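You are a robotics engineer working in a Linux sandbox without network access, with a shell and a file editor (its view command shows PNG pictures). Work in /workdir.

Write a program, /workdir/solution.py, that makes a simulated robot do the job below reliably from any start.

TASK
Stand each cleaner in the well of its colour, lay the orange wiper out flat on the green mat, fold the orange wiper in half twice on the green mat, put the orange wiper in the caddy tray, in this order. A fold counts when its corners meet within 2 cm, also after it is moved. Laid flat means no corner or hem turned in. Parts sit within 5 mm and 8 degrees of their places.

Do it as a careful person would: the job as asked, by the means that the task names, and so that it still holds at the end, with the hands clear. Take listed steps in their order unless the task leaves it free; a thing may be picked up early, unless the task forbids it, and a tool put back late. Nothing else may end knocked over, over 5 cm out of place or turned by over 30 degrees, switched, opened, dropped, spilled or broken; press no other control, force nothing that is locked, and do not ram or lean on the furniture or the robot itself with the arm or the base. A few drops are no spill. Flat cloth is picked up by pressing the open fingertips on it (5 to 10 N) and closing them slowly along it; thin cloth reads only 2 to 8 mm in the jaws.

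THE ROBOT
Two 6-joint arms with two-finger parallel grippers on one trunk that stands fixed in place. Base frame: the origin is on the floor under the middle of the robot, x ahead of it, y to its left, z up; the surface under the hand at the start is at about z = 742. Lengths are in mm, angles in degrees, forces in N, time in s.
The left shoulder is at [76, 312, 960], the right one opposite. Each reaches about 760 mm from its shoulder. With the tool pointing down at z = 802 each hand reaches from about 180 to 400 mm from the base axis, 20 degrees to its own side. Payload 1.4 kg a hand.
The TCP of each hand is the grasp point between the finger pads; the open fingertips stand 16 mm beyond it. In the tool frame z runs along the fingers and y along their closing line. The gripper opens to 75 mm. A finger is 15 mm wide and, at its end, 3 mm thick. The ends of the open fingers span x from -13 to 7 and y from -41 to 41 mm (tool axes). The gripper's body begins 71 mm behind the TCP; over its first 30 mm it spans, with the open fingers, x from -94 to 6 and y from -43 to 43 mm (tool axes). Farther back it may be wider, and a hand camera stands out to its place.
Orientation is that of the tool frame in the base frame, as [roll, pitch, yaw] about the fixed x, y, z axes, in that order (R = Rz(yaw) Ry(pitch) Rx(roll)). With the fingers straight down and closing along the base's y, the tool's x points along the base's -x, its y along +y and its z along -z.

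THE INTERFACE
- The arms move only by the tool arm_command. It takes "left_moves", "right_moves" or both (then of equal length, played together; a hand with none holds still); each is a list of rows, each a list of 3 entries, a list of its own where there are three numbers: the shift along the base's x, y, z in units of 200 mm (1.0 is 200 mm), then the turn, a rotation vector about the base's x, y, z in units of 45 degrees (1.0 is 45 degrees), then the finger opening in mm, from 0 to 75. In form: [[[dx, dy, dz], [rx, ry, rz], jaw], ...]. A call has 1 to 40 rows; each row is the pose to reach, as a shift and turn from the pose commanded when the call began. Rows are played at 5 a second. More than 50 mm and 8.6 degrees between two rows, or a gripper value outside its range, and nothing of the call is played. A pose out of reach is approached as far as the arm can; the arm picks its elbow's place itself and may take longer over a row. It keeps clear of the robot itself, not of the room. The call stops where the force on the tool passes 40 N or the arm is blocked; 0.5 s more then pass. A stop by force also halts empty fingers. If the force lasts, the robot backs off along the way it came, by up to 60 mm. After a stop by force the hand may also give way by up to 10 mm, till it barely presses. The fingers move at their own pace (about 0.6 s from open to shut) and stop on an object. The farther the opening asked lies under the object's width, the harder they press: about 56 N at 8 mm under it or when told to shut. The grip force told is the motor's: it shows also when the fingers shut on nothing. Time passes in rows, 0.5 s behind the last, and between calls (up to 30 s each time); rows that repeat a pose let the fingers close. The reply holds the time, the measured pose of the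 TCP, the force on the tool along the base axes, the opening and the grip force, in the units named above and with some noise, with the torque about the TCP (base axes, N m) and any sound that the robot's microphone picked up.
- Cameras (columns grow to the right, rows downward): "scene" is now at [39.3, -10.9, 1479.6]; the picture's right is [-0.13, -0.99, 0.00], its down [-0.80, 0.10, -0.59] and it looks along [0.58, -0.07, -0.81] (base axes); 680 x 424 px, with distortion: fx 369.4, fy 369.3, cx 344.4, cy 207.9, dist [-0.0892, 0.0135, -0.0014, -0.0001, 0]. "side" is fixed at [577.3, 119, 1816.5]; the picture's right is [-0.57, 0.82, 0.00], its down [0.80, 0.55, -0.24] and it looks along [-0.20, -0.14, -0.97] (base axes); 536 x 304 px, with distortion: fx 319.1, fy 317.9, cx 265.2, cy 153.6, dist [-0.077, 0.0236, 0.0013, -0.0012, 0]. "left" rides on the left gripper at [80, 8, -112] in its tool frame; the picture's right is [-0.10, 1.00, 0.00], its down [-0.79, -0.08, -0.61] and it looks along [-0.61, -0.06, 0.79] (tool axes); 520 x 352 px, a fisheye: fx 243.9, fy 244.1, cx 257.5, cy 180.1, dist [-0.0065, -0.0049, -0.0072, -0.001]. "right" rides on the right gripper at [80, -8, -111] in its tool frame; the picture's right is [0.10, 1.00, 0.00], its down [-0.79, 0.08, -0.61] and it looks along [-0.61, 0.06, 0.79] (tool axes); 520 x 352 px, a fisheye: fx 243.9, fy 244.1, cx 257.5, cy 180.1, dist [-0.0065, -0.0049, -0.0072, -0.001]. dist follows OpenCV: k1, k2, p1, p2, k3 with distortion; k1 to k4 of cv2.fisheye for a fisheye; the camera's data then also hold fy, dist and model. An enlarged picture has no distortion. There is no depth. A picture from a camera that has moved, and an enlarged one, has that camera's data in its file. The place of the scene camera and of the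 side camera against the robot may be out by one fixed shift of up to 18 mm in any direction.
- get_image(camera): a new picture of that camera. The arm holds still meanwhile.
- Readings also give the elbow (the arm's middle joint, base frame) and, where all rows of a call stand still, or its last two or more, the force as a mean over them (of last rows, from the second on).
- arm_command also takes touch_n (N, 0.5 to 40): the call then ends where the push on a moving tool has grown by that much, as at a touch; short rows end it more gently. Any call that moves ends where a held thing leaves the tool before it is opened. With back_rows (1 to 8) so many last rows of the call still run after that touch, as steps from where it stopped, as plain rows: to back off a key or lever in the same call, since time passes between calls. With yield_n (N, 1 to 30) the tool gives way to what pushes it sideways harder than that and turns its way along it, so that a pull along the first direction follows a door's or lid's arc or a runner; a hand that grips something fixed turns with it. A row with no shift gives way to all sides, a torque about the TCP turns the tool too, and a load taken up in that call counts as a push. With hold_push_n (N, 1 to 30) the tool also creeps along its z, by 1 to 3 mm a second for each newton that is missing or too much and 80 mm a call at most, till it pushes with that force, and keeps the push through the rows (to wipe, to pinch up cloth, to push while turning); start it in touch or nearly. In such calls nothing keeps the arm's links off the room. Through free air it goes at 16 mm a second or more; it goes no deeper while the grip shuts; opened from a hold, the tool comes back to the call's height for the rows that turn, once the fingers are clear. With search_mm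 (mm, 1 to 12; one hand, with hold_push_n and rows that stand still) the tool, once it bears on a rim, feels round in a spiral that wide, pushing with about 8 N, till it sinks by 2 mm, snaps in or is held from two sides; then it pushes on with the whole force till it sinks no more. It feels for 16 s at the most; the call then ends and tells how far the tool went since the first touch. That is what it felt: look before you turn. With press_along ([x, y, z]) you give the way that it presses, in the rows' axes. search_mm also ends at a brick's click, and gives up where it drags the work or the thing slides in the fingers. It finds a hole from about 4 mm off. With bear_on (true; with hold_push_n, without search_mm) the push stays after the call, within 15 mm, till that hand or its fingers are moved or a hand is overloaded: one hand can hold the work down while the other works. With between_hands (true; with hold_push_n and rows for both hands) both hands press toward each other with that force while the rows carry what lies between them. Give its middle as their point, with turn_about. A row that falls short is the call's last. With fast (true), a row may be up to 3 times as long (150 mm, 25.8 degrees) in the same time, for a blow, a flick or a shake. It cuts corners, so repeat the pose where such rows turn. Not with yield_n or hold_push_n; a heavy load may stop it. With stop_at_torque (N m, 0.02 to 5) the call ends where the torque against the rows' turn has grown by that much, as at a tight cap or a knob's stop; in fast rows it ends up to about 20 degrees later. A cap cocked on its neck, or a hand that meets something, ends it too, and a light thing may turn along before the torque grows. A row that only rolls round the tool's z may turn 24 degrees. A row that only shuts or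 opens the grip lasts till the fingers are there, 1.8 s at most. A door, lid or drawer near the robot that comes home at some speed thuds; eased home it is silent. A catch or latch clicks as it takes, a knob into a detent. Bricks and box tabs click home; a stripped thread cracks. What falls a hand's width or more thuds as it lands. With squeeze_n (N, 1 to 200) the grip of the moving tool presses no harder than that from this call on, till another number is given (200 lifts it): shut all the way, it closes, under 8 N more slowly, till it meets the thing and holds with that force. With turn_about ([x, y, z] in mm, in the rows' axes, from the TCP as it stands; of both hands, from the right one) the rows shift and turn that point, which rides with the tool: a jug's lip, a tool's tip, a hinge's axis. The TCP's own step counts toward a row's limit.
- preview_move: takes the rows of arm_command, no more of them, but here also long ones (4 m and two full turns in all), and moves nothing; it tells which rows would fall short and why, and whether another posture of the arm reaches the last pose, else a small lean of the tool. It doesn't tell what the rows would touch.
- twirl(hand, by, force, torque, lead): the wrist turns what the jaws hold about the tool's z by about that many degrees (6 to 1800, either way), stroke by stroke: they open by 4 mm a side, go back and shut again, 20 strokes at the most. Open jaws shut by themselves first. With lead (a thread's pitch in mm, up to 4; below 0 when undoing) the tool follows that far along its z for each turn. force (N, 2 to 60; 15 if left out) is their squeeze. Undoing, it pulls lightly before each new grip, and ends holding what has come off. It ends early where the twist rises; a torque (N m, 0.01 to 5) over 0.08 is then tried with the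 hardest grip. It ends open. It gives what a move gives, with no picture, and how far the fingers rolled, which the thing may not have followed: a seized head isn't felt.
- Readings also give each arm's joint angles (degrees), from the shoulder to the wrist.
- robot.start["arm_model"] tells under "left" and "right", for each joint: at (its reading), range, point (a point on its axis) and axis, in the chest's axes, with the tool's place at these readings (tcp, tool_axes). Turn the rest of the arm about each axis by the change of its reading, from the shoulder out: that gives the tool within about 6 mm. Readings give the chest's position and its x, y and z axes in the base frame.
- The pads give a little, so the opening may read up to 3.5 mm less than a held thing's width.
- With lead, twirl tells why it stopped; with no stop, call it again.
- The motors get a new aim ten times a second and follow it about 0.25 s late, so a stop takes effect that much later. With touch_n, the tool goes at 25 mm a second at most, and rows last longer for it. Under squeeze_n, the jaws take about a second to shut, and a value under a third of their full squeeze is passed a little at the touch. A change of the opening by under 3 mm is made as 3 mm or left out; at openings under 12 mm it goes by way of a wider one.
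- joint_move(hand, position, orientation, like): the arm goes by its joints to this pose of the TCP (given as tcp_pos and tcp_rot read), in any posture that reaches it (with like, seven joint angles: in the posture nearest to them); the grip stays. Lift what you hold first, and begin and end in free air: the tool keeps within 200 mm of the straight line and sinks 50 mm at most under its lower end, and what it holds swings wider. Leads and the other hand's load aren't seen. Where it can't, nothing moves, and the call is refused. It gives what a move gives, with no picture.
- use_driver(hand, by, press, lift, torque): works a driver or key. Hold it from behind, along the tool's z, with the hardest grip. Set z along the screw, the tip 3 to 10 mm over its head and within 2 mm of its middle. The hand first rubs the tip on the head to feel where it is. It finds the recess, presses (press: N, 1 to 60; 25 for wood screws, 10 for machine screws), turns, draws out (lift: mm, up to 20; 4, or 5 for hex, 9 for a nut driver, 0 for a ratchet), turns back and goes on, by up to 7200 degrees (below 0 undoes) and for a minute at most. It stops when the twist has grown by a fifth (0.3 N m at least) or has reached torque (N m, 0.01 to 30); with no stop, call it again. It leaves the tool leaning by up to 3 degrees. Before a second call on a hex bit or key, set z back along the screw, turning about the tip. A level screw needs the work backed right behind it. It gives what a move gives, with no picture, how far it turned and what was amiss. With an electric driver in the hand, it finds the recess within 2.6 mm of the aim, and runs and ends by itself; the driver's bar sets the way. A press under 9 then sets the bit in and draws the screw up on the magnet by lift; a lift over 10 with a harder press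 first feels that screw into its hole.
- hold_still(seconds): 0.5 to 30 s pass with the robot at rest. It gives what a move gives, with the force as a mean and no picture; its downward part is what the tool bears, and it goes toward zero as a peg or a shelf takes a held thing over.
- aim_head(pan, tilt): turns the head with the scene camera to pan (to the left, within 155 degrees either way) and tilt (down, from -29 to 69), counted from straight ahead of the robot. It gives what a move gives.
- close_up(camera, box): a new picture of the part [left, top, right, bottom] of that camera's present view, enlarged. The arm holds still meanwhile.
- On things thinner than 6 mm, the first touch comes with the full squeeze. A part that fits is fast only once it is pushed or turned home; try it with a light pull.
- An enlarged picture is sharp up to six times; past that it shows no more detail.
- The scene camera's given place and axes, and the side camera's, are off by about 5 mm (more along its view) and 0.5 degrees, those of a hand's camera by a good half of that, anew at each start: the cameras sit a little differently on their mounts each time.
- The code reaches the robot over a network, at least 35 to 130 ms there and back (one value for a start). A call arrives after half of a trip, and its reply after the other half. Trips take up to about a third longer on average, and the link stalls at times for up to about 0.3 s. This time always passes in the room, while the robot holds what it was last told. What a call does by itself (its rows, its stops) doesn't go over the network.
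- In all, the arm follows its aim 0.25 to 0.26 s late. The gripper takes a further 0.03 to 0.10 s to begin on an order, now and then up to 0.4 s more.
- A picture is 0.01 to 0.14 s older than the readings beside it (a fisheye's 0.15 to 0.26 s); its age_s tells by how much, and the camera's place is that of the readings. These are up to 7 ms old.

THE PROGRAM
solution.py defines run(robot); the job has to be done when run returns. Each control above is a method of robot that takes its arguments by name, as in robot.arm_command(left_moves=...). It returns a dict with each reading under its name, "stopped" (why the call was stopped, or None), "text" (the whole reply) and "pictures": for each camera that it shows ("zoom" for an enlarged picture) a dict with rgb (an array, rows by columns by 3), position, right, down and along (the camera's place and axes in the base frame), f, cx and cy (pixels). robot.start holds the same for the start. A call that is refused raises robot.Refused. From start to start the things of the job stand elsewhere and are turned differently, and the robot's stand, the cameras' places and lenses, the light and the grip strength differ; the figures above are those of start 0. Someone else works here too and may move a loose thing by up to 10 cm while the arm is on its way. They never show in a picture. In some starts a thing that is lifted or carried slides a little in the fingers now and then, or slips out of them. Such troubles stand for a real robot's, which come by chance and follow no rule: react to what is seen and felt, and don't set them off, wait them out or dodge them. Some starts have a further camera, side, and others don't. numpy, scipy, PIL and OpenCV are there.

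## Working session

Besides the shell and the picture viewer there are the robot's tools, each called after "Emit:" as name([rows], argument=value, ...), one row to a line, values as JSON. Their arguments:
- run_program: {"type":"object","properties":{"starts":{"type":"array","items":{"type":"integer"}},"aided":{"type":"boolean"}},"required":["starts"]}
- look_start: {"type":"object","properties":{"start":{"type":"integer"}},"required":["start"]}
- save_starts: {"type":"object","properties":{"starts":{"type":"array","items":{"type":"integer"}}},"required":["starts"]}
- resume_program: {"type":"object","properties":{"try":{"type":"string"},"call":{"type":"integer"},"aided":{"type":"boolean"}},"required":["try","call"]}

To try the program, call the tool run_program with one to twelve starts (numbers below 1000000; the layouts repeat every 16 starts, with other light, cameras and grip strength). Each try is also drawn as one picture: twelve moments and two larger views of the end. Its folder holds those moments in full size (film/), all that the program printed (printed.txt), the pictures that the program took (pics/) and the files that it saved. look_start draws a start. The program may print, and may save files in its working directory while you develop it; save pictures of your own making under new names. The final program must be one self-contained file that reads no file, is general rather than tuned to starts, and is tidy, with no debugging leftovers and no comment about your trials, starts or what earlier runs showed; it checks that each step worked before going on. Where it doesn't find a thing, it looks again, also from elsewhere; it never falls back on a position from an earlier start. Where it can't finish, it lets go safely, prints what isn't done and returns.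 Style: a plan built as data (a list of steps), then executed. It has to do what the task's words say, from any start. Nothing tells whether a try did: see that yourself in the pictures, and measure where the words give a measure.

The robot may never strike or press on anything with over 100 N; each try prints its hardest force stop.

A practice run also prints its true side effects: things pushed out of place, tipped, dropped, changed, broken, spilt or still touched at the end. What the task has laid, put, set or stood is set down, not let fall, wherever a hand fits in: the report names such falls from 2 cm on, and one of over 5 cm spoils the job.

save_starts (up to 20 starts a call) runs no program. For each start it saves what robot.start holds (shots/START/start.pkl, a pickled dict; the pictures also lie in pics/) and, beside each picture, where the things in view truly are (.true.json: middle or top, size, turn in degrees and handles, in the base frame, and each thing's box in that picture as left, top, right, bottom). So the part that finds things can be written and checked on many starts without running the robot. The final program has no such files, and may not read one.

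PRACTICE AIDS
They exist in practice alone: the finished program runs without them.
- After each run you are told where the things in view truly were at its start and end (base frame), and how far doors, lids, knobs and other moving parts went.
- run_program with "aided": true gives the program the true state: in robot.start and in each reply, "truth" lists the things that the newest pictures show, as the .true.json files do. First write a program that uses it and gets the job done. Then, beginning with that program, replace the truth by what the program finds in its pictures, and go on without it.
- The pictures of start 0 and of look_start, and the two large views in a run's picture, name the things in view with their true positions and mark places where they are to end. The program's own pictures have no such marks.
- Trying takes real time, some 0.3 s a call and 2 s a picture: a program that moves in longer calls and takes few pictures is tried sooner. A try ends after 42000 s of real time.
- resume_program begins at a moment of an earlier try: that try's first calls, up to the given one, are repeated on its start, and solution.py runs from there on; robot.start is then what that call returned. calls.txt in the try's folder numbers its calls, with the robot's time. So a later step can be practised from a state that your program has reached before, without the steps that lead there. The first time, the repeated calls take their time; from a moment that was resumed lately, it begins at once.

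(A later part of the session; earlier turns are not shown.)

```bash
cd /workdir && cat dev/devtools.py dev/setup.py dev/expQ.py dev/expS.py dev/expR.py build.sh dev/seq.py dev/top.py dev/acts.py; cat /tmp/dry/k.py
```

```text
# ================================================================ DEV ONLY
import pickle as _pickle, time as _time, os as _os
from PIL import Image as _Image
np.set_printoptions(precision=1, suppress=True, linewidth=200)
_DEV = dict(n=0, rig=None, t0=_time.time(), pics=0)
def LOG(*a):
    rig = _DEV['rig']
    with open('dev.log', 'a') as f:
        print(f"[{_DEV['n']} t{rig.state['t']:.0f}]" if rig else '', *[round(float(x), 1) if isinstance(x, (float, np.floating)) else x for x in a], file=f)
def TRUTH(name):
    return _DEV.setdefault('truth', {}).get(name)
def CLOTH(tag=''):
    t = TRUTH('orange wiper')
    if t: LOG(tag, 'CLOTH', np.array(t['own_corners']).astype(int).tolist(), 'top', t['top_z'], 'open', str(t['lies_open']))
    return t
def HAND(h, tag=''):
    rig = _DEV['rig']; s = rig.state
    LOG(tag, h, 'tip', rig.tip(h), 'az', heading(-leftward(rig.pose(h).rot[:2, 1])), 'lean', np.degrees(np.arcsin(-rig.pose(h).rot[2, 0])), 'F', s[h + '_ft_force'], 'w', s[h + '_width'], s[h + '_gripper_force'])
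def SHOT(pic, tag, marks=(), lines=(), extra=None):
    _os.makedirs('my', exist_ok=True); _DEV['pics'] += 1
    name = f"my/{_DEV['pics']:03d}_{tag}"
    im = np.ascontiguousarray(pic.rgb.copy())
    for l in lines:
        cv2.polylines(im, [np.int32(pic.pixels(l).round())], False, (0, 255, 255), 1)
    for m in marks:
        cv2.drawMarker(im, tuple(int(v) for v in pic.pixels(np.asarray(m, float)).round()), (0, 0, 255), cv2.MARKER_CROSS, 9, 1)
    _Image.fromarray(im).save(name + '.jpg', quality=88)
    rig = _DEV['rig']
    _pickle.dump(dict(pic={k: v for k, v in pic.__dict__.items() if k != 'rgb'}, png=cv2.imencode('.png', pic.rgb)[1], truth=dict(_DEV.get('truth', {})), n=_DEV['n'],
                      poses={h: tuple(rig.pose(h)) for h in HANDS}, widths={h: rig.width(h) for h in HANDS}, extra=_plain(extra)), open(name + '.pkl', 'wb'))
def TAG(t): _DEV['tag'] = t
def TC(bench): return np.array(TRUTH('orange wiper')['own_corners']) + vec(bench.mat - TRUTH('green mat')['top'][:2], 0)
def DIST(tag, bench):
    t = TRUTH('orange wiper')
    if not t: return
    c = TC(bench); LOG(tag, 'C', c.round().astype(int).tolist(), 'd', [int(length(c[i] - c[j])) for i, j in ((0, 1), (1, 2), (2, 3), (3, 0), (0, 2), (1, 3))], 'top', t['top_z'], 'open', str(t['lies_open']))
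def SEEN(w, picture, shape):
    tag = _DEV.pop('tag', 'look')
    SHOT(picture, tag, marks=TC(w.bench) if TRUTH('orange wiper') else [], extra=dict(border=shape.points, mat=w.bench.mat, yaw=w.bench.mat_yaw))
    DIST(f'== {tag} {shape.share:.3f}', w.bench)
def PEEK(w, tag, hand): SHOT(w.rig.look(hand), tag); DIST(tag, w.bench); HAND(hand)
def ARCH(w, tag, a, u):
    SHOT(w.rig.look('right'), tag, extra=dict(a=a, u=u)); HAND('right', tag)
    if TRUTH('orange wiper'): LOG('   rel', ((TC(w.bench) - w.rig.tip('right')) @ np.array([vec(u, 0), vec(leftward(u), 0), UP]).T).round().astype(int).tolist(), 'top', _DEV['top'])
def FLAPS(w, a, u):
    if TRUTH('orange wiper'): _DEV['top'] = (TC(w.bench)[:, :2] - a) @ leftward(u) > 0; LOG('flaps', (TC(w.bench)[:, :2] - a) @ leftward(u))
def EDGE(): return 3 + 3 * (START % 2)
def LIMIT(w):
    if w.rig.state['t'] > _DEV.get('limit', 1e9): raise RuntimeError('time limit')
def _plain(x):
    if isinstance(x, dict): return {k: _plain(v) for k, v in x.items()}
    if isinstance(x, (list, tuple)): return [_plain(v) for v in x]
    if isinstance(x, Picture): return _plain(x.__dict__)
    return x
def KEEP(name, data): _pickle.dump(_plain(data), open(name + '.pkl', 'wb'))
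START = int(_os.getcwd().split('start')[-1].split('_')[0]) if 'start' in _os.getcwd() else 0
_call = Rig.call
def _devcall(self, control, **k):
    _DEV['rig'] = self
    for t in self.state.get('truth', []): _DEV.setdefault('truth', {})[t['name']] = t
    r = _call(self, control, **k); _DEV['n'] += 1
    for t in r.get('truth', []): _DEV.setdefault('truth', {})[t['name']] = t
    if r.get('stopped'): LOG('  stop:', r['stopped'][:150])
    known = ('t:', 'left_', 'right_', 'left joints allow', 'right joints allow', 'chest', 'head pan', 'taken', 'stopped', 'stops so far')
    odd = [l for l in r['text'].split('\n') if l and not l.startswith(known) and 'it has an f' not in l]
    if odd: LOG('  text:', ' | '.join(odd)[:300])
    return r
Rig.call = _devcall
def MARK(spots):
    import glob
    f = sorted(glob.glob('my/*.pkl'))[-1]; d = _pickle.load(open(f, 'rb')); d['extra']['spots'] = [np.array(s) for s in spots]; _pickle.dump(d, open(f, 'wb'))
def ERR(bench, cleaner, rod):
    t = TRUTH(cleaner.name); m = TRUTH('green mat')
    if not (t and m and rod): return ''
    return f"err {rod.top + rod.axis * cleaner.height / 2 - t['centre'] - vec(bench.mat - m['top'][:2], 0)} tilt {t['tilt']}"
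def DEPTH(): return 44
def JAWS(w, tag):
    DIST(tag, w.bench); LOG('   tips', [w.rig.tip(h) for h in HANDS], [w.rig.width(h) for h in HANDS])
    if _DEV.get('jaws'): SHOT(w.rig.look_at('right', w.rig.tip('right') + 80 * np.vstack([np.eye(3), -np.eye(3)])), 'j' + tag)
def ALONG(shape=None):
    if shape: _DEV['along'] = 48 if START % 2 and shape.share > .8 else 32
    return _DEV['along']
_play = Rig.play
def _devplay(self, tracks, jaws=None, **options):
    bench = _DEV.get('bench')
    if bench:
        for h, track in tracks.items():
            c = min((self.arms[h].clearance(q, gripper_points(self.jaw[h]), [t]), k, tip_of(q).round().tolist()) for q in map(self.arms[h].true, track[::-2]) for k, t in bench.things.items() if 'shoulder' not in k)
            if c[0] < 14: LOG('  near', h, *c)
    return _play(self, tracks, jaws, **options)
Rig.play = _devplay
def CORNERS(w, hand, u):
    if TRUTH('orange wiper'): return ((TC(w.bench) - at_height(w.rig.tip(hand), MAT_Z)) @ np.array([vec(u, 0), vec(leftward(u), 0), UP]).T).round().astype(int).tolist()
def JAWS(w, tag):
    if _DEV.get('jaws'): SHOT(w.rig.look('right'), 'j' + tag); DIST(tag, w.bench); LOG('   tips', [w.rig.tip(h) for h in HANDS], [w.rig.width(h) for h in HANDS])

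def furnish(bench):
    for name, (ahead, left, half, top) in bench.NEIGHBOURS.items(): bench.things[name] = Block(bench.on_mat(ahead, left), 0, half, TABLE_Z, top)
    for c in CLEANERS: bench.things['seat ' + c.name] = Post(bench.on_mat(64, 327 + c.seat), c.radius, 744 + c.height)
    bench.things.pop('caddy', None); bench.tray = bench.on_mat(-66, 325), 0
    for name, (ahead, left, half, top) in Caddy.PARTS.items(): bench.things[name] = Block(bench.on_mat(64 + ahead, 327 + left), 0, half, TABLE_Z, top)

def setup(robot):
    rig = Rig(robot); bench = Bench(rig); w = Wiper(bench)
    if 'green mat' not in _DEV.get('truth', {}):
        for t in robot.start.get('truth', []): _DEV.setdefault('truth', {})[t['name']] = t
    bench.park(*HANDS); bench.find_mat(); LOG('mat', bench.mat, bench.mat_yaw, rig.scene_error.pos, TRUTH('green mat')['top'])
    d = bench.mat - TRUTH('green mat')['top'][:2]
    furnish(bench)
    for n in ('contact cleaner can', 'alcohol bottle', 'swab tube', 'grease pen'):
        t = TRUTH(n)
        if t: bench.things[n] = Post(vec(t['centre'][:2]) + d, t['size'][0] / 2, t['foot_top_z'][1])
    for h in HANDS: bench.true_arm(h)
    save(rig, bench)
    return rig, bench, w

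def save(rig, bench):
    _pickle.dump(dict(errors={h: rig.arms[h].errors for h in HANDS}, scene=tuple(rig.scene_error), mat=bench.mat, yaw=bench.mat_yaw, things={k: (type(v).__name__, tuple(v)) for k, v in bench.things.items()}, truth=_DEV['truth']), open('state.pkl', 'wb'))

def restore(robot, folder):
    for cam in ('scene', 'left', 'right'):
        r = robot.get_image(camera=cam); robot.start.setdefault('pictures', {})[cam] = r['pictures'][cam]
        robot.start.update({k: v for k, v in r.items() if k != 'pictures'})
    rig = Rig(robot); bench = Bench(rig); w = Wiper(bench); s = _pickle.load(open(folder + '/state.pkl', 'rb'))
    for h in HANDS: rig.arms[h].errors = s['errors'][h]
    rig.scene_error = Pose(*s['scene']); bench.mat, bench.mat_yaw = s['mat'], s['yaw']; _DEV['truth'] = s['truth']; _DEV['rig'] = rig
    bench.things = {k: globals()[n](*v) for k, (n, v) in s['things'].items()}; furnish(bench)
    return rig, bench, w

def run(robot):
    try: run2(robot)
    except Trouble as e:
        LOG('TROUBLE', e)
        for h in HANDS: HAND(h, 'end')
    except Exception:
        import traceback; LOG('CRASH', traceback.format_exc()); print('CRASH')

def stagger(bench, way):
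    c = TC(bench)[:, :2] @ way; return c[~_DEV['top']].mean() - c[_DEV['top']].mean()

def inspect(w, ahead, tag):
    rig, bench = w.rig, w.bench; TAG(tag); shape = w.outline(); q = shape.quad(ahead); way = leftward(unit(q[1] - q[2]))
    LOG('sides', length(q - np.roll(q, -1, 0)), 'stagger', stagger(bench, way)); more = dict(q=q, top=_DEV['top'], off=bench.mat - TRUTH('green mat')['top'][:2])
    SHOT(rig.look_at('scene', at_height(q + .25 * (q - shape.middle), 745)), tag + '_scene', extra=more)
    for k in ((0, 3) if ahead == w.FIRST else (0,)):
        SHOT(rig.look_at('scene', at_height(q[k] + 45 * toward(np.arange(4) * 90), 745)), tag + f'_zoom{k}', extra=more)
    if ahead == w.SECOND:
        spot, az = q[0], heading(way) + 45
        bench.travel({'right': bench.aloft('right', at_height(spot + 35 * toward(az), MAT_Z + 40), tool(az, 45))}, {'right': 75}); rig.wait(.5)
        SHOT(rig.look_at('right', at_height(spot + 50 * toward(np.arange(4) * 90), 750)), tag + '_hand', extra=more); HAND('right'); bench.park('right')
    return shape, q, way

def true_flat(w):
    w.is_flat(); c = TC(w.bench)[:, :2]
    return TRUTH('orange wiper')['lies_open'] >= .97 and length(c - np.roll(c, 1, 0)).min() > 272 and length(c - np.roll(c, 2, 0)).min() > 390

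def attempt(w, f):
    try: f(); return True
    except Trouble as e:
        LOG('TROUBLE', e); TAG('trouble')
        for h in HANDS: HAND(h, 'trouble')
        SHOT(w.rig.look('scene'), 'trouble'); w.let_go(); return False

def cloth(bench, until):
    w = Folder(bench); rig = w.rig
    while rig.state['t'] < until:
        good = 0
        while rig.state['t'] < until:
            attempt(w, w.spread)
            if true_flat(w): LOG('FLAT'); break
            good += TRUTH('orange wiper')['lies_open'] >= .95
            if good >= 3: LOG('NEARLY FLAT'); break
        else: return
        if not attempt(w, w.fold_once): continue
        if not .42 < inspect(w, w.FIRST, 'half')[0].share < .58: continue
        if not attempt(w, w.fold_again): continue
        if not attempt(w, lambda: inspect(w, w.SECOND, 'quarter')): continue
        if rig.state['t'] > until - 220:
            attempt(w, w.stow); SHOT(rig.look_at('scene', at_height(bench.on_mat(-66, 325) + 130 * toward(np.arange(4) * 90), 750)), 'tray', extra=dict(mat=bench.mat)); DIST('tray', bench); return

def run2(robot):
    rig = Rig(robot); bench = Bench(rig); caddy = Caddy(bench)
    bench.park(*HANDS); bench.find_mat(); LOG('mat', bench.mat, bench.mat_yaw, rig.scene_error.pos, TRUTH('green mat')['top'])
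    caddy.survey()
    for h in HANDS: bench.true_arm(h)
    save(rig, bench)
    for _ in range(4):
        try: caddy.fill()
        except Trouble as e:
            LOG('TROUBLE', e); SHOT(rig.look('scene'), 'trouble')
            for h in HANDS: HAND(h, 'trouble'); SHOT(rig.look(h), 'trouble')
            bench.park(*HANDS)
        if caddy.is_full() or caddy.seated == set(caddy.rods): break
    LOG('SEATED', [c.colour for c in caddy.seated], 'row', caddy.row.middle - vec(bench.mat, 0), caddy.row.yaw)
    save(rig, bench); cloth(bench, rig.state['t'] + 700)

def true_flat(w):
    w.is_flat(); c = TC(w.bench)[:, :2]
    return TRUTH('orange wiper')['lies_open'] >= .96 and length(c - np.roll(c, 1, 0)).min() > 272 and length(c - np.roll(c, 2, 0)).min() > 390

def run2(robot):
    rig, bench, _ = setup(robot); w = Folder(bench); until = rig.state['t'] + 520
    while rig.state['t'] < until:
        attempt(w, w.spread)
        if true_flat(w):
            LOG('FLAT')
            if attempt(w, w.fold_once): inspect(w, w.FIRST, 'half')

def run2(robot):
    rig, bench, _ = restore(robot, '/workdir/runs/050_start%d' % START); w = Folder(bench); _DEV['jaws'] = 1; _DEV['bench'] = bench
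    m = w.outline().middle; w.last_held = [m + [100, 130], m + [100, -130]]
    for _ in range(2): attempt(w, w.spread)
    w.is_flat()
#!/bin/bash
# ./build.sh [extra files appended]  -> solution.py ; also dev/sol.py (sources only, importable)
cd /workdir; cat src/*.py > dev/sol.py; cat src/*.py "$@" > solution.py; python3 -c "import ast;ast.parse(open('solution.py').read())"
import sys,glob,re
for f in sorted(glob.glob(f'/workdir/runs/{sys.argv[1]}_*/dev.log'),key=lambda f:int(f.split('start')[1].split('/')[0])):
    out=[]
    for l in open(f):
        m=re.search(r'== (\w+) ([\d.]+) C .* d (\[.*\]) top .* open ([\d.]+)',l)
        if m and m[1] in('half','quarter'): d=eval(m[3]); out.append(f"{m[1][0].upper()}{sorted(d)[:2] if m[1]=='half' else max(d)}".replace(' ',''))
        elif m and m[1] not in('look','trouble'): out.append(f"{m[1][0]}{round(100*float(m[4]))}")
        elif 'TROUBLE' in l: out.append('!'+('miss' if 'missed' in l else 'slip' if 'left the tool' in l or 'slipped' in l else l.split('TROUBLE')[1].strip()[:34].replace(' ','_')))
        elif 'FLAT' in l: out.append('~F' if 'NEARLY' in l else 'F')
        elif 'SEATED' in l: out.append('|')
        elif 'CRASH' in l: out.append('CRASH')
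    print(f.split('start')[1].split('/')[0],*out)
"""top.py RUN tagregex minopen maxopen cols px [starts] : rectified top views"""
import re
from L import *
from PIL import Image
def grid(T,cols,out='/workdir/v/m.png'):
    h=max(t.shape[0] for t in T); w=max(t.shape[1] for t in T); T=[np.pad(t,((0,h-t.shape[0]),(0,w-t.shape[1]),(0,0))) for t in T]; T+=[T[0]*0]*(-len(T)%cols)
    Image.fromarray(np.vstack([np.hstack(T[i:i+cols]) for i in range(0,len(T),cols)])).save(out)
def files(run,tag,starts=()):
    return [f for d in sorted(glob.glob(f'/workdir/runs/{run}_*'),key=lambda f:int(f.split('start')[1])) if not starts or d.split('start')[1] in starts for f in sorted(glob.glob(d+'/my/*.pkl')) if re.fullmatch(tag,f.split('/')[-1][4:-4])]
def name(f): return f.split('start')[1].split('/')[0]+'/'+f.split('/')[-1][:-4].lstrip('0')
def topview(f,px,half=185):
    p,d=load(f); e=d['extra']; t=d['truth']['orange wiper']; c=np.array(t['own_corners'])+vec(e['mat']-d['truth']['green mat']['top'][:2],0); mid=(e['border'].max(0)+e['border'].min(0))/2
    s=np.linspace(half,-half,px); G=mid+np.stack(np.meshgrid(s,s,indexing='ij'),-1); im=sample(p.rgb,p.pixels(at_height(G,745.))); im=np.ascontiguousarray(np.uint8(np.clip(im*235/np.percentile(im[px//3:2*px//3,px//3:2*px//3,0],95),0,255)))
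    P=lambda xy:tuple(np.int32((half-(xy-mid))[::-1]/2/half*px))
    for k,q in enumerate(c):
        a=P(p.places(p.pixels(q),745.)); cv2.circle(im,a,2,(0,0,255),-1); cv2.putText(im,f'{k}:{q[2]-743:.0f}',(int(np.clip(a[0]-10+(18 if a[0]<px/2 else -22),0,px-30)),a[1]+(26 if a[1]<px/2 else -18)),0,.36,(0,0,160))
    for q in e.get('spots',[]): cv2.drawMarker(im,P(q),(255,255,255),0,7)
    cv2.putText(im,f"{name(f)} {100*t['lies_open']:.0f}",(2,10),0,.38,(255,255,0)); return im
if __name__=='__main__':
    a=sys.argv; F=[f for f in files(a[1],a[2],a[7:]) if float(a[3])<=load(f)[1]['truth']['orange wiper']['lies_open']<=float(a[4])]
    grid([topview(f,int(a[6])) for f in F],int(a[5])); print(len(F))
"""acts.py RUN cols px starts : the states before each lay (with grips) and after drags"""
from top import *
a=sys.argv; F=[]; A=files(a[1],'look|lay|drag',a[4:])
for f,g in zip(A,A[1:]):
    if f.endswith('look.pkl') and not g.endswith('look.pkl'): F.append(f)
grid([topview(f,int(a[3])) for f in F],int(a[2])); print(len(F))
import sys,time; sys.path[:0]=['/workdir','/workdir/dev']
import solution as S, numpy as np, os
from fake import Fake
from solution import *
if os.path.exists('dev.log'): os.remove('dev.log')
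for n in 'MARK SHOT DIST HAND PEEK ARCH FLAPS JAWS'.split(): setattr(S,n,lambda *a,**k:0)
if os.environ.get('V'): S.JAWS=lambda w,tag:print('      ',tag,*[f"{h[0]} {w.rig.tip(h).round()} az {azimuth_of(w.rig.pose(h)):.0f} dir {np.degrees(np.arcsin(w.rig.pose(h).rot[:2,2])).round()}" for h in HANDS]); S.PEEK=lambda w,tag,h:S.JAWS(w,tag)
S.Folder.overhang=lambda *a:0
_st=S.Wiper.stances
def st2(self,h):
    r=_st(self,h)
    if os.environ.get("V"): print("       stance",*[f"{k[0]} az {azimuth_of(s.pose)-h[k].azimuth:.0f} lean {np.degrees(np.arcsin(-s.pose.rot[2,0])):.0f}" for k,s in r.items()])
    return r
S.Wiper.stances=st2
S.REGRIP=22; S.stagger=lambda *a:20; S._DEV['top']=0; S._DEV['truth']={'green mat':{'top':[0,0,0]}}
for st,mat in ((8,(360,-95)),(2,(410,-245)),(1,(360,-245)),(11,(360,-45)),(3,(360,-195)),(5,(410,-145))):
    r=Fake(st); rig=Rig(r); bench=Bench(rig); bench.mat=vec(mat); S._DEV['rig']=rig; furnish(bench)
    P={h:rig.pose(h) for h in HANDS}; J={h:75 for h in HANDS}; worst=[99,99,99,99,0]; where=['']*5
    def check(h,p,R,j):
        P[h]=rig.arms[h].true(Pose(p,R)); J[h]=j; room=rig.arms[h].room(P[h]); c=rig.arms[h].clearance(P[h],gripper_points(j),bench.obstacles())
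        g=KDTree(placed(P[OTHER[h]],gripper_points(J[OTHER[h]]))).query(placed(P[h],gripper_points(j)))[0].min()
        l=rig.arms[h].clearance(P[h],gripper_points(j),rig.arms[OTHER[h]].limbs(P[OTHER[h]]))
        for k,v in enumerate([room,c,g,l,-np.degrees(np.arccos(-P[h].rot[2,2]))]):
            if v<worst[k]: worst[k]=v; where[k]=f'{h[0]}{tip_of(P[h]).astype(int)}' if v<(3,12,3,3,-50)[k] else ''
    r.check=check
    def arm_command(_f=r.arm_command,**k):
        if 'left_moves' in k and 'right_moves' in k:
            r.check=None; p0={h:rig.reading(h) for h in HANDS}; out=_f(**k); r.check=check
            for rows in zip(k['left_moves'],k['right_moves']):
                for h,(d,t,j) in zip(HANDS,rows): P[h]=rig.arms[h].true(Pose(p0[h].pos+200*vec(d),turn(45*vec(t))@p0[h].rot)); J[h]=j
                for h,(d,t,j) in zip(HANDS,rows): check(h,p0[h].pos+200*vec(d),turn(45*vec(t))@p0[h].rot,j)
            return out
        return _f(**k)
    r.arm_command=arm_command
    def poly(pts):
        pts=np.array(pts,float); return Outline(np.vstack([np.linspace(a,b,int(length(b-a)/2),endpoint=False) for a,b in zip(pts,np.roll(pts,-1,0))]))
    def rect(c,yaw,a,b): return poly([c+i*a*toward(yaw)+j*b*toward(yaw+90) for i,j in ((-1,-1),(1,-1),(1,1),(-1,1))])
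    sp=Spreader(bench); w=Folder(bench); y=mat[1]
    slim=rect(sp.target(),0,146,110); flat=rect(sp.target(),0,146,146); half=rect(vec(380,np.clip(-85,y,y+140)-56),93,73,146); quarter=rect(vec(410,np.clip(-105,y-60,y+92))-54*toward(20),20,73,73)
    bench.park(*HANDS); print(mat)
    for name,shape,f in (('drag',quarter,lambda:sp.drag(quarter)),('lay',flat,lambda:(setattr(sp,'last_held',[flat.middle+[-140,140],flat.middle+[-140,-140]]),sp.lay(sp.pair(flat)))),('lay2',flat,lambda:(setattr(sp,'last_held',[flat.middle+[140,140],flat.middle+[140,-140]]),sp.lay(sp.pair(flat)))),('lay3',slim,lambda:sp.lay(sp.pair(slim))),('fold1',flat,w.fold_once),('sq1',half,lambda:inspect(w,w.FIRST,'')),('fold2',half,w.fold_again),('sq2',quarter,lambda:inspect(w,w.SECOND,'')),('stow',quarter,w.stow)):
        if len(sys.argv)>1 and name not in sys.argv: continue
        S.Wiper.outline=lambda self:shape; worst[:]=[99,99,99,99,0]; t=time.time(); t0=r.s['t']
        try: f()
        except Trouble as e: print(e); bench.park(*HANDS)
        print('  ',name,round(r.s['t']-t0),f's cpu {time.time()-t:.0f} room/clear/gap/limb/tilt',np.round(worst).astype(int),*where)
```

```bash
cd /workdir && cat src/20_rig.py src/40_bench.py
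```

```text
# ------------------------------------------------------- cameras and motion

class Picture:
    """A picture together with the place and lens of its camera."""

    def __init__(self, data):
        self.rgb = data["rgb"]
        self.pos = np.array(data["position"], float)
        axes = np.array([data["right"], data["down"], data["along"]], float).T
        self.rot = Rotation.from_matrix(axes).as_matrix()
        self.lens = np.array([[data["f"], 0, data["cx"]], [0, data.get("fy", data["f"]), data["cy"]], [0, 0, 1.0]])
        self.dist = np.array(data["dist"], float) if "dist" in data else np.zeros(5)
        self.fisheye = data.get("model") == "fisheye"
        self.size = vec(self.rgb.shape[1], self.rgb.shape[0])

    def pixels(self, points):
        x, y, z = np.moveaxis((np.asarray(points, float) - self.pos) @ self.rot, -1, 0)
        if self.fisheye:
            off = np.maximum(np.hypot(x, y), 1e-9)
            angle = np.minimum(np.arctan2(off, z), 1.3)
            scale = angle * np.polyval(vec(self.dist[::-1], 1), angle ** 2) / off
            x, y = x * scale, y * scale
        else:
            k1, k2, p1, p2, k3 = self.dist
            x, y = x / np.maximum(z, 1e-3), y / np.maximum(z, 1e-3)
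            r2 = x * x + y * y
            scale = np.polyval([k3, k2, k1, 1], np.minimum(r2, 2.5))
            x, y = (x * scale + 2 * p1 * x * y + p2 * (r2 + 2 * x * x),
                    y * scale + 2 * p2 * x * y + p1 * (r2 + 2 * y * y))
        return np.stack([x, y], axis=-1) * self.lens.diagonal()[:2] + self.lens[:2, 2]

    def rays(self, pixels):
        pixels = np.asarray(pixels, float)
        flat = pixels.reshape(-1, 1, 2)
        if not len(flat):
            return np.zeros((0, 3))
        if self.fisheye:
            plane = cv2.fisheye.undistortPoints(flat, self.lens, self.dist)
        else:
            plane = cv2.undistortPointsIter(flat, self.lens, self.dist, None, None, (3, 20, 1e-6))
        return unit(at_height(plane.reshape(pixels.shape), 1.0)) @ self.rot.T

    def places(self, pixels, z):
        """Where the rays through these pixels come down to height z."""
        return strike(self.pos, self.rays(pixels), z)

    def inside(self, pixels, margin=0):
        return np.all((pixels >= margin) & (pixels <= self.size - 1 - margin), axis=-1)


def strike(origin, rays, z):
    return origin[:2] + rays[..., :2] * ((z - origin[2]) / np.minimum(rays[..., 2], -1e-3))[..., None]


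def sample(image, pixels):
    """Interpolated values of an image at any array of pixel places."""
    if image.ndim == 3:
        return np.stack([sample(image[..., k], pixels) for k in range(image.shape[2])], axis=-1)
    return ndimage.map_coordinates(image, [pixels[..., 1], pixels[..., 0]], np.float32, order=1, mode="nearest")


class Rig:
    """The robot, with the corrections found for its arms and its scene camera."""

    def __init__(self, robot):
        self.robot = robot
        self.state = dict(robot.start)
        self.arms = {hand: Arm(hand) for hand in HANDS}
        self.jaw = {hand: min(75.0, self.width(hand)) for hand in HANDS}
        self.scene_error = Pose(np.zeros(3), np.eye(3))
        self.lenses = dict(robot.start["pictures"])
        self.mounts = {hand: self.mount(hand, Picture(self.lenses[hand])) for hand in HANDS}

    def call(self, control, **arguments):
        try:
            reply = getattr(self.robot, control)(**arguments)
        except self.robot.Refused as refusal:
            raise Trouble(f"{control} was refused: {refusal}") from None
        self.state.update(reply)
        return reply

    def reading(self, hand):
        return Pose(vec(self.state[hand + "_tcp_pos"]),
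                    Rotation.from_euler("xyz", self.state[hand + "_tcp_rot"], degrees=True).as_matrix())

    def pose(self, hand):
        return self.arms[hand].true(self.reading(hand))

    def tip(self, hand):
        return tip_of(self.pose(hand))

    def width(self, hand):
        return self.state[hand + "_width"]

    def mount(self, hand, picture):
        read = self.reading(hand)
        return Pose((picture.pos - read.pos) @ read.rot, read.rot.T @ picture.rot)

    def placed(self, camera, data):
        picture = Picture(data)
        if camera == "scene":
            picture.pos, picture.rot = picture.pos + self.scene_error.pos, self.scene_error.rot @ picture.rot
        else:
            picture.pos, picture.rot = self.arms[camera].camera(self.reading(camera), self.mount(camera, picture))
        return picture

    def look(self, camera):
        self.lenses[camera] = self.call("get_image", camera=camera)["pictures"][camera]
        return self.placed(camera, self.lenses[camera])

    def view(self, camera):
        """The geometry of a camera's whole view as it is now, without a new picture."""
        picture = self.placed(camera, self.lenses[camera])
        if camera != "scene":
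            picture.pos, picture.rot = self.arms[camera].camera(self.reading(camera), self.mounts[camera])
        return picture

    def look_at(self, camera, points):
        """An enlarged picture that takes in these points."""
        view = self.view(camera)
        pixels = np.clip(view.pixels(points).reshape(-1, 2), 0, view.size)
        middle = (pixels.min(axis=0) + pixels.max(axis=0)) / 2
        half = np.minimum(np.maximum(np.ptp(pixels, axis=0) / 2 + 2, view.size / 12), view.size / 2)
        middle = np.clip(middle, half, view.size - half)
        box = [int(edge) for edge in vec(middle - half, middle + half)]
        return self.placed(camera, self.call("close_up", camera=camera, box=box)["pictures"]["zoom"])

    def wait(self, seconds):
        self.call("hold_still", seconds=seconds)

    def play(self, tracks, jaws=None, **options):
        """Play one reading a row for each hand in tracks; tell why the motion stopped, if it did."""
        count = len(next(iter(tracks.values())))
        openings = {hand: np.broadcast_to((jaws or {}).get(hand, self.jaw[hand]), count) for hand in tracks}
        origins, done = {hand: self.reading(hand) for hand in tracks}, 0
        while done < count:
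            rows = {hand: np.array([[(pose.pos - origins[hand].pos) / 200, turn_between(origins[hand].rot, pose.rot) / 45]
                                    for pose in track[done:done + 40]]) for hand, track in tracks.items()}
            # A call holds 40 rows at most, and its turn is kept well under half a circle.
            take = min(np.argmax(np.append(length(part[:, 1]) > 2.2, True)) for part in rows.values())
            stopped = self.call("arm_command", **options, **{
                hand + "_moves": [row.tolist() + [float(jaw)] for row, jaw in zip(part[:take], openings[hand][done:])]
                for hand, part in rows.items()})["stopped"]
            done += take
            origins = {hand: track[done - 1] for hand, track in tracks.items()}
            self.jaw.update({hand: float(openings[hand][done - 1]) for hand in tracks})
            if stopped:
                return stopped
            for hand, goal in origins.items():
                if "hold_push_n" not in options and length(self.reading(hand).pos - goal.pos) > 38:
                    return f"the {hand} hand fell short"
        return None

    def try_move(self, routes, step=44.0, jaws=None, **options):
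        """Lead the hands through their waypoints together, at up to step mm a row; tell why they stopped early."""
        routes = {hand: [self.reading(hand)] + [self.arms[hand].told(pose) for pose in
                                                (route if isinstance(route, list) else [route])]
                  for hand, route in routes.items()}
        legs = np.max([[max(length(b.pos - a.pos) / step, length(turn_between(a.rot, b.rot)) / 7.4, 1e-3)
                        for a, b in zip(route, route[1:])] for route in routes.values()], axis=0)
        ends = np.cumsum(vec(0, legs))
        pace = np.ones(int(np.ceil(ends[-1])) + (1 if ends[-1] > 2 else 0))
        pace[[0, -1]] = 0.5 if ends[-1] > 2 else 1.0
        marks = np.interp(np.cumsum(pace) / pace.sum() * ends[-1], ends, np.arange(len(ends)))
        leg = np.minimum(marks.astype(int), len(legs) - 1)
        tracks = {hand: [between(route[k], route[k + 1], mark - k) for k, mark in zip(leg, marks)]
                  for hand, route in routes.items()}
        return self.play(tracks, jaws, **options)

    def move(self, routes, step=44.0, jaws=None, **options):
        stopped = self.try_move(routes, step, jaws, **options)
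        if stopped:
            raise Trouble(f"a move ended early: {stopped}")

    def nudge(self, hand, pose):
        """Make a short move and let the hand come to rest."""
        start, goal = self.reading(hand), self.arms[hand].told(pose)
        count = 1 + int(max(length(goal.pos - start.pos) / 8, length(turn_between(start.rot, goal.rot)) / 4))
        stopped = self.play({hand: [between(start, goal, (k + 1) / count) for k in range(count)] + [goal]})
        if stopped:
            raise Trouble(f"a move ended early: {stopped}")

    def settle(self, poses, within=1.5):
        """Correct the hands till they rest at these poses."""
        for _ in range(4):
            if max(length(tip_of(pose) - self.tip(hand)) for hand, pose in poses.items()) < within:
                return
            self.move(poses, step=15)

    def stand(self, jaws, **options):
        """Play rows that stand still; jaws holds each hand's openings, one a row."""
        return self.play({hand: [self.reading(hand)] * len(row) for hand, row in jaws.items()}, jaws, **options)


# ---------------------------------------------------------------- the bench

class Bench:
    """What is known about the things on the table, and safe ways among them."""

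    TILTS = [at_height(tilt * toward(way), 0) for tilt in (0, 5, 10, 15, 21, 28, 35, 42, 50, 58, 66, 75, 85)
             for way in np.arange(0, 360, 20 if tilt else 360)]
    SWIVELS = np.outer((-70, -50, -35, -20, -10, 0, 10, 20, 35, 50, 70), UP)
    BENDS = (turn(TILTS)[:, None] @ turn(SWIVELS)).reshape(-1, 3, 3)
    BEND_COST = np.hypot(length(TILTS)[:, None], 1.3 * length(SWIVELS)).ravel()

    # Other people's things, from the middle of the mat: how far ahead and to the left, half the size, and the top.
    NEIGHBOURS = {"test box": (315, 890, (150, 400), 850), "contactor": (315, 960, (170, 400), 925),
                  "test chart": (350, 890, (110, 400), 1400), "shirts": (14, -800, (135, 405), 825)}

    def __init__(self, rig):
        self.rig = rig
        self.mat, self.mat_yaw, self.tray = None, 0.0, None
        self.things = dict(ROBOT_BODY)

    def on_mat(self, ahead, left):
        axis = toward(self.mat_yaw)
        return self.mat + np.multiply.outer(ahead, axis) + np.multiply.outer(left, leftward(axis))

    def obstacles(self, but=()):
        return [thing for name, thing in self.things.items() if name not in but]

    def cheapest(self, hand, poses, cost, body, walls=(), gap=12.0, after=None):
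        """Of an array of poses, the one of least cost and risk that leaves a gap from body to everything, or None.

        The gap has to be there also on the way from the pose before."""
        order, best = np.argsort(cost)[:np.isfinite(cost).sum()], (np.inf, None)
        for part in np.split(order, np.arange(8, len(order), 48)):
            if not len(part) or cost[part[0]] >= best[0]:
                break
            some = Pose(poses.pos[part], poses.rot[part])
            way = [some] if after is None else [between(after, some, share) for share in (0.3, 0.55, 0.8, 1)]
            arm = self.rig.arms[hand]
            clear = np.min([arm.clearance(pose, body, self.obstacles()) for pose in way], axis=0)
            least = np.min([clear, clearance(some, body[body[:, 2] < -35], [TABLE])]
                           + [arm.clearance(some, body, [wall]) for wall in walls], axis=0)
            total = np.where(least > gap, cost[part] + 1.5 * np.maximum(26 - clear, 0), np.inf)
            if total.min() < best[0]:
                best = total.min(), Pose(*(field[np.argmin(total)] for field in some))
        return best[1]

    def aloft(self, hand, tip, rot, room=9.0, walls=(), opening=20, after=None):
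        """A pose with the fingertips at a point, turned from rot, and from the pose before, as little as can be."""
        poses = tip_pose(tip, self.BENDS @ rot)
        cost = self.BEND_COST + 15 * np.maximum(room - self.rig.arms[hand].room(poses), 0)
        if after is not None:
            cost = cost + 0.7 * length(turn_between(after.rot, poses.rot))
        cost[cost > cost.min() + 120] = np.inf
        choice = functools.partial(self.cheapest, hand, poses, cost, gripper_points(opening))
        pose = choice(walls, 12, after) or choice(walls, 4, after) or choice((), 4, after) or choice((), 8)
        if pose is None:
            raise Trouble(f"the {hand} hand has no room at {np.round(tip)}")
        return pose

    def risk(self, arm, poses, body, but):
        """How little room each of an array of poses leaves to the things on the table."""
        return np.maximum(28 - arm.clearance(poses, body, self.obstacles(but)), 0) ** 2

    def way_up(self, hand, pose, height, body, but):
        """The pose at a height to which a straight way from this pose is the safest, and its risk."""
        arm, rise = self.rig.arms[hand], height - tip_of(pose)[2]
        if rise <= 0:
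            return pose, 0.0
        shifts = at_height([back * toward(arm.bearing(pose.pos) + 180 + swerve) for swerve in (0, -45, 45)
                            for back in (0, 30, 60, 100, 140, 190, 240, -40, -80)], rise)
        ways = Pose(pose.pos + shifts[:, None] * np.linspace(0.125, 1, 8)[:, None], pose.rot)
        reached = arm.room(ways).min(axis=1) > min(arm.room(pose), 5) - 1
        if not reached.any():
            return self.aloft(hand, at_height(tip_of(pose), height), pose.rot, 4), 300.0
        risk = (self.risk(arm, Pose(ways.pos[reached], pose.rot), body, but).sum(axis=1)
                + 0.3 * length(shifts[reached, :2]))
        return shifted(pose, shifts[reached][np.argmin(risk)]), risk.min()

    def route(self, hand, goal, load=(), but=()):
        """Waypoints that lead up, across and down to the goal, clear of everything."""
        arm, now = self.rig.arms[hand], self.rig.pose(hand)
        body = np.vstack([gripper_points(60), *load])
        best = np.inf, None
        for height in range(820, 1011, 20):
            (first, up), (last, down) = (self.way_up(hand, pose, height, body, but) for pose in (now, goal))
            for draw in (0, 35, 70, 115, 170):
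                across = arm.swing_to(first, last, draw)
                way = stacked(across[:-1])
                lacks = np.maximum([30 - clearance(way, body, [TABLE]), 5 * (3 - arm.room(way))], 0) ** 2
                risk = 2 * (self.risk(arm, way, body, but).sum() + lacks.sum()) + up + down + height - 820 + draw / 2
                if risk < best[0]:
                    best = risk, [first] + across + [goal]
                if best[0] <= height - 800 + draw / 2:
                    break
            if best[0] <= height - 800:
                break
        return best[1]

    def travel(self, goals, jaws=None):
        """Bring the hands to their goals, one after the other."""
        rig = self.rig
        for hand, goal in goals.items():
            other, things = rig.pose(OTHER[hand]), self.things
            self.things = {**things, **dict(enumerate(rig.arms[OTHER[hand]].limbs(other))),
                           "other hand": Cloud(placed(other, gripper_points(rig.jaw[OTHER[hand]])))}
            route, self.things = self.route(hand, goal), things
            rig.move({hand: route}, jaws=jaws)

    def park(self, *hands):
        """Raise the hands and draw them aside, out of the scene camera's way."""
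        self.travel({hand: Pose(vec(300, 490 * SIDE[hand], 960), tool(0, 0)) for hand in hands})

    def find_mat(self):
        """Turn the head to the mat, find its place and level the scene camera on it."""
        rig = self.rig
        picture = Picture(rig.lenses["scene"])
        for pan in (None, 0, -35, 35):
            if pan is not None:
                rig.call("aim_head", pan=pan, tilt=58)
                picture = rig.look("scene")
            border = mat_border(picture)
            if len(border) > 100:
                break
        else:
            raise Trouble("the green mat is not to be seen")
        rough = np.median(picture.places(border, MAT_Z), axis=0)
        rig.call("aim_head", pan=float(heading(rough + [100, 100])), tilt=58)
        picture = rig.look("scene")
        rays = picture.rays(mat_border(picture))
        centre, _, yaw = cv2.minAreaRect(np.float32(strike(picture.pos, rays, MAT_Z)))

        def misses(x):
            return mat_misfit(picture.pos + UP * x[3], rays @ turn(vec(x[4:], 0)).T, x[:2], x[2])

        x = robust_fit(misses, vec(centre, wrap(yaw, 90), 0, 0, 0), (20, 1.5), lambda x: vec(x[3] / 30, x[4:] * 3))
        if np.median(abs(misses(x))) > 1.5:
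            raise Trouble("the green mat does not have the outline it should")
        self.mat, self.mat_yaw = x[:2], x[2]
        rig.scene_error = Pose(UP * x[3], turn(vec(x[4:], 0)))
        for name, (ahead, left, half, top) in self.NEIGHBOURS.items():
            self.things[name] = Block(self.on_mat(ahead, left), self.mat_yaw, half, TABLE_Z, top)

    def true_arm(self, hand):
        """Find how far a hand lies from its readings, by its camera's views of the mat and of its own fingers."""
        rig, arm, views, brightness = self.rig, self.rig.arms[hand], [], 0
        for swerve, lean, height in ((55, 25, 930), (35, -5, 990), (5, 32, 935), (-10, 0, 930),
                                     (-35, 25, 990), (-60, 0, 950)):
            azimuth = arm.bearing(self.mat) + swerve * SIDE[hand]
            back = min((height - 640) * np.tan(np.radians(lean + 24)) - 90, 160)
            spot = self.mat - back * toward(azimuth)
            spot[0] = np.clip(spot[0], 270 + lean, 450)
            self.travel({hand: self.aloft(hand, at_height(spot, height), tool(azimuth, lean))}, {hand: 75})
            picture = Picture(rig.call("get_image", camera=hand)["pictures"][hand])
            brightness = np.maximum(brightness, picture.rgb.max(axis=-1))
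            border = mat_border(picture)[::3]
            if len(border) > 40:
                views.append((rig.reading(hand), rig.mount(hand, picture), picture.rays(border) @ picture.rot))
        if len(views) < 3:
            raise Trouble(f"the {hand} hand's camera does not show the mat")
        picture.pos, picture.rot = mount = rig.mount(hand, picture)
        ends = np.array([vec(5, side * (rig.width(hand) / 2 + 2.5), 16) for side in (-1, 1)])
        seen = np.array([finger_end(brightness, near) for near in picture.pixels(ends)])
        KEEP('calib_' + hand, dict(views=views, brightness=brightness, picture=picture.__dict__, ends=ends, seen=seen, mat=self.mat, yaw=self.mat_yaw))

        def misses(x):
            arm.errors = Arm.USUAL_ERRORS + x * Arm.ERROR_SPREAD
            cameras = [(arm.camera(read, mount), rays) for read, mount, rays in views]
            return vec(*[mat_misfit(eye.pos, rays @ eye.rot.T, self.mat, self.mat_yaw) for eye, rays in cameras])

        def prior(x):
            errors = x * Arm.ERROR_SPREAD
            picture.pos, picture.rot = mount.pos + errors[14:], turn(errors[11:14]) @ mount.rot
            return vec(x, (picture.pixels(ends) - seen).ravel() / 0.7)

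        x = robust_fit(misses, np.zeros(len(Arm.ERROR_SPREAD)), (60, 15, 4), prior, weight=1 / 12)
        LOG(hand, len(views), 'errors', x, np.median(abs(misses(x))))
        if np.median(abs(misses(x))) > 4:
            raise Trouble(f"the {hand} hand's pictures do not agree with its readings")
        self.park(hand)
```

```bash
cd /workdir/dev && python seq.py 055 && python acts.py 055 8 200 49 50 51 48 53 54 58 60 2>&1 | tail -1; ls ../runs | tail -30
```

```text
48 d31 l39 l47 l62 l76 l76 l78 l90 l97 F H[21,21] l50
49 d30 !miss d25 d35 d35 l53 d31 d36 d40 d36 l40 l49 l49 d40 d43
50 d28 d43 l40 d36 d32 l38 d20 d30 l40 d32 l77 l92 l89 !a_move_ended_early:_the_left_hand_ l83
51 d39 l46 l82 l93 l92 l96 F H[4,21] l48 l48 l79 l91
52 d40 d38 l42 l44 l42 l43 l42 l67 l51 l84 l90
53 d39 l55 l68 l80 l74 l95 l93 l92 l92 l95 l91 l92
54 d51 d43 l77 l92 l65 l96 F H[17,18] l98 l90 l97 l97 F H[30,36] l51
56 d34 l46 l83 l100 F H[11,27] l57 l53 l40 l65 l89 l91 l89
57 d37 d40 l86 !miss !miss d32 l25 d33 l67 l96 F H[6,18] l48 l49 l51
59 d37 l25 l34 l50 l96 l95 l97 l97 F H[2,18] l49 l42 l88
61 d49 d58 l82 !miss l95 l99 F H[1,14] l49 l52 l49 l96 l97 l79
62 d30 d43 l58 l95 l98 F H[5,20] l51 l52 l96 l98 l98 F !a_move_ended_early:_the_left_hand_ l52
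71
049_start31
050_start32
050_start33
050_start34
050_start35
050_start36
050_start37
050_start38
050_start39
050_start40
050_start41
050_start43
050_start46
051_start33
052_start33
053_start33
054_start33
055_start48
055_start49
055_start50
055_start51
055_start52
055_start53
055_start54
055_start56
055_start57
055_start59
055_start61
055_start62
056_start62
```

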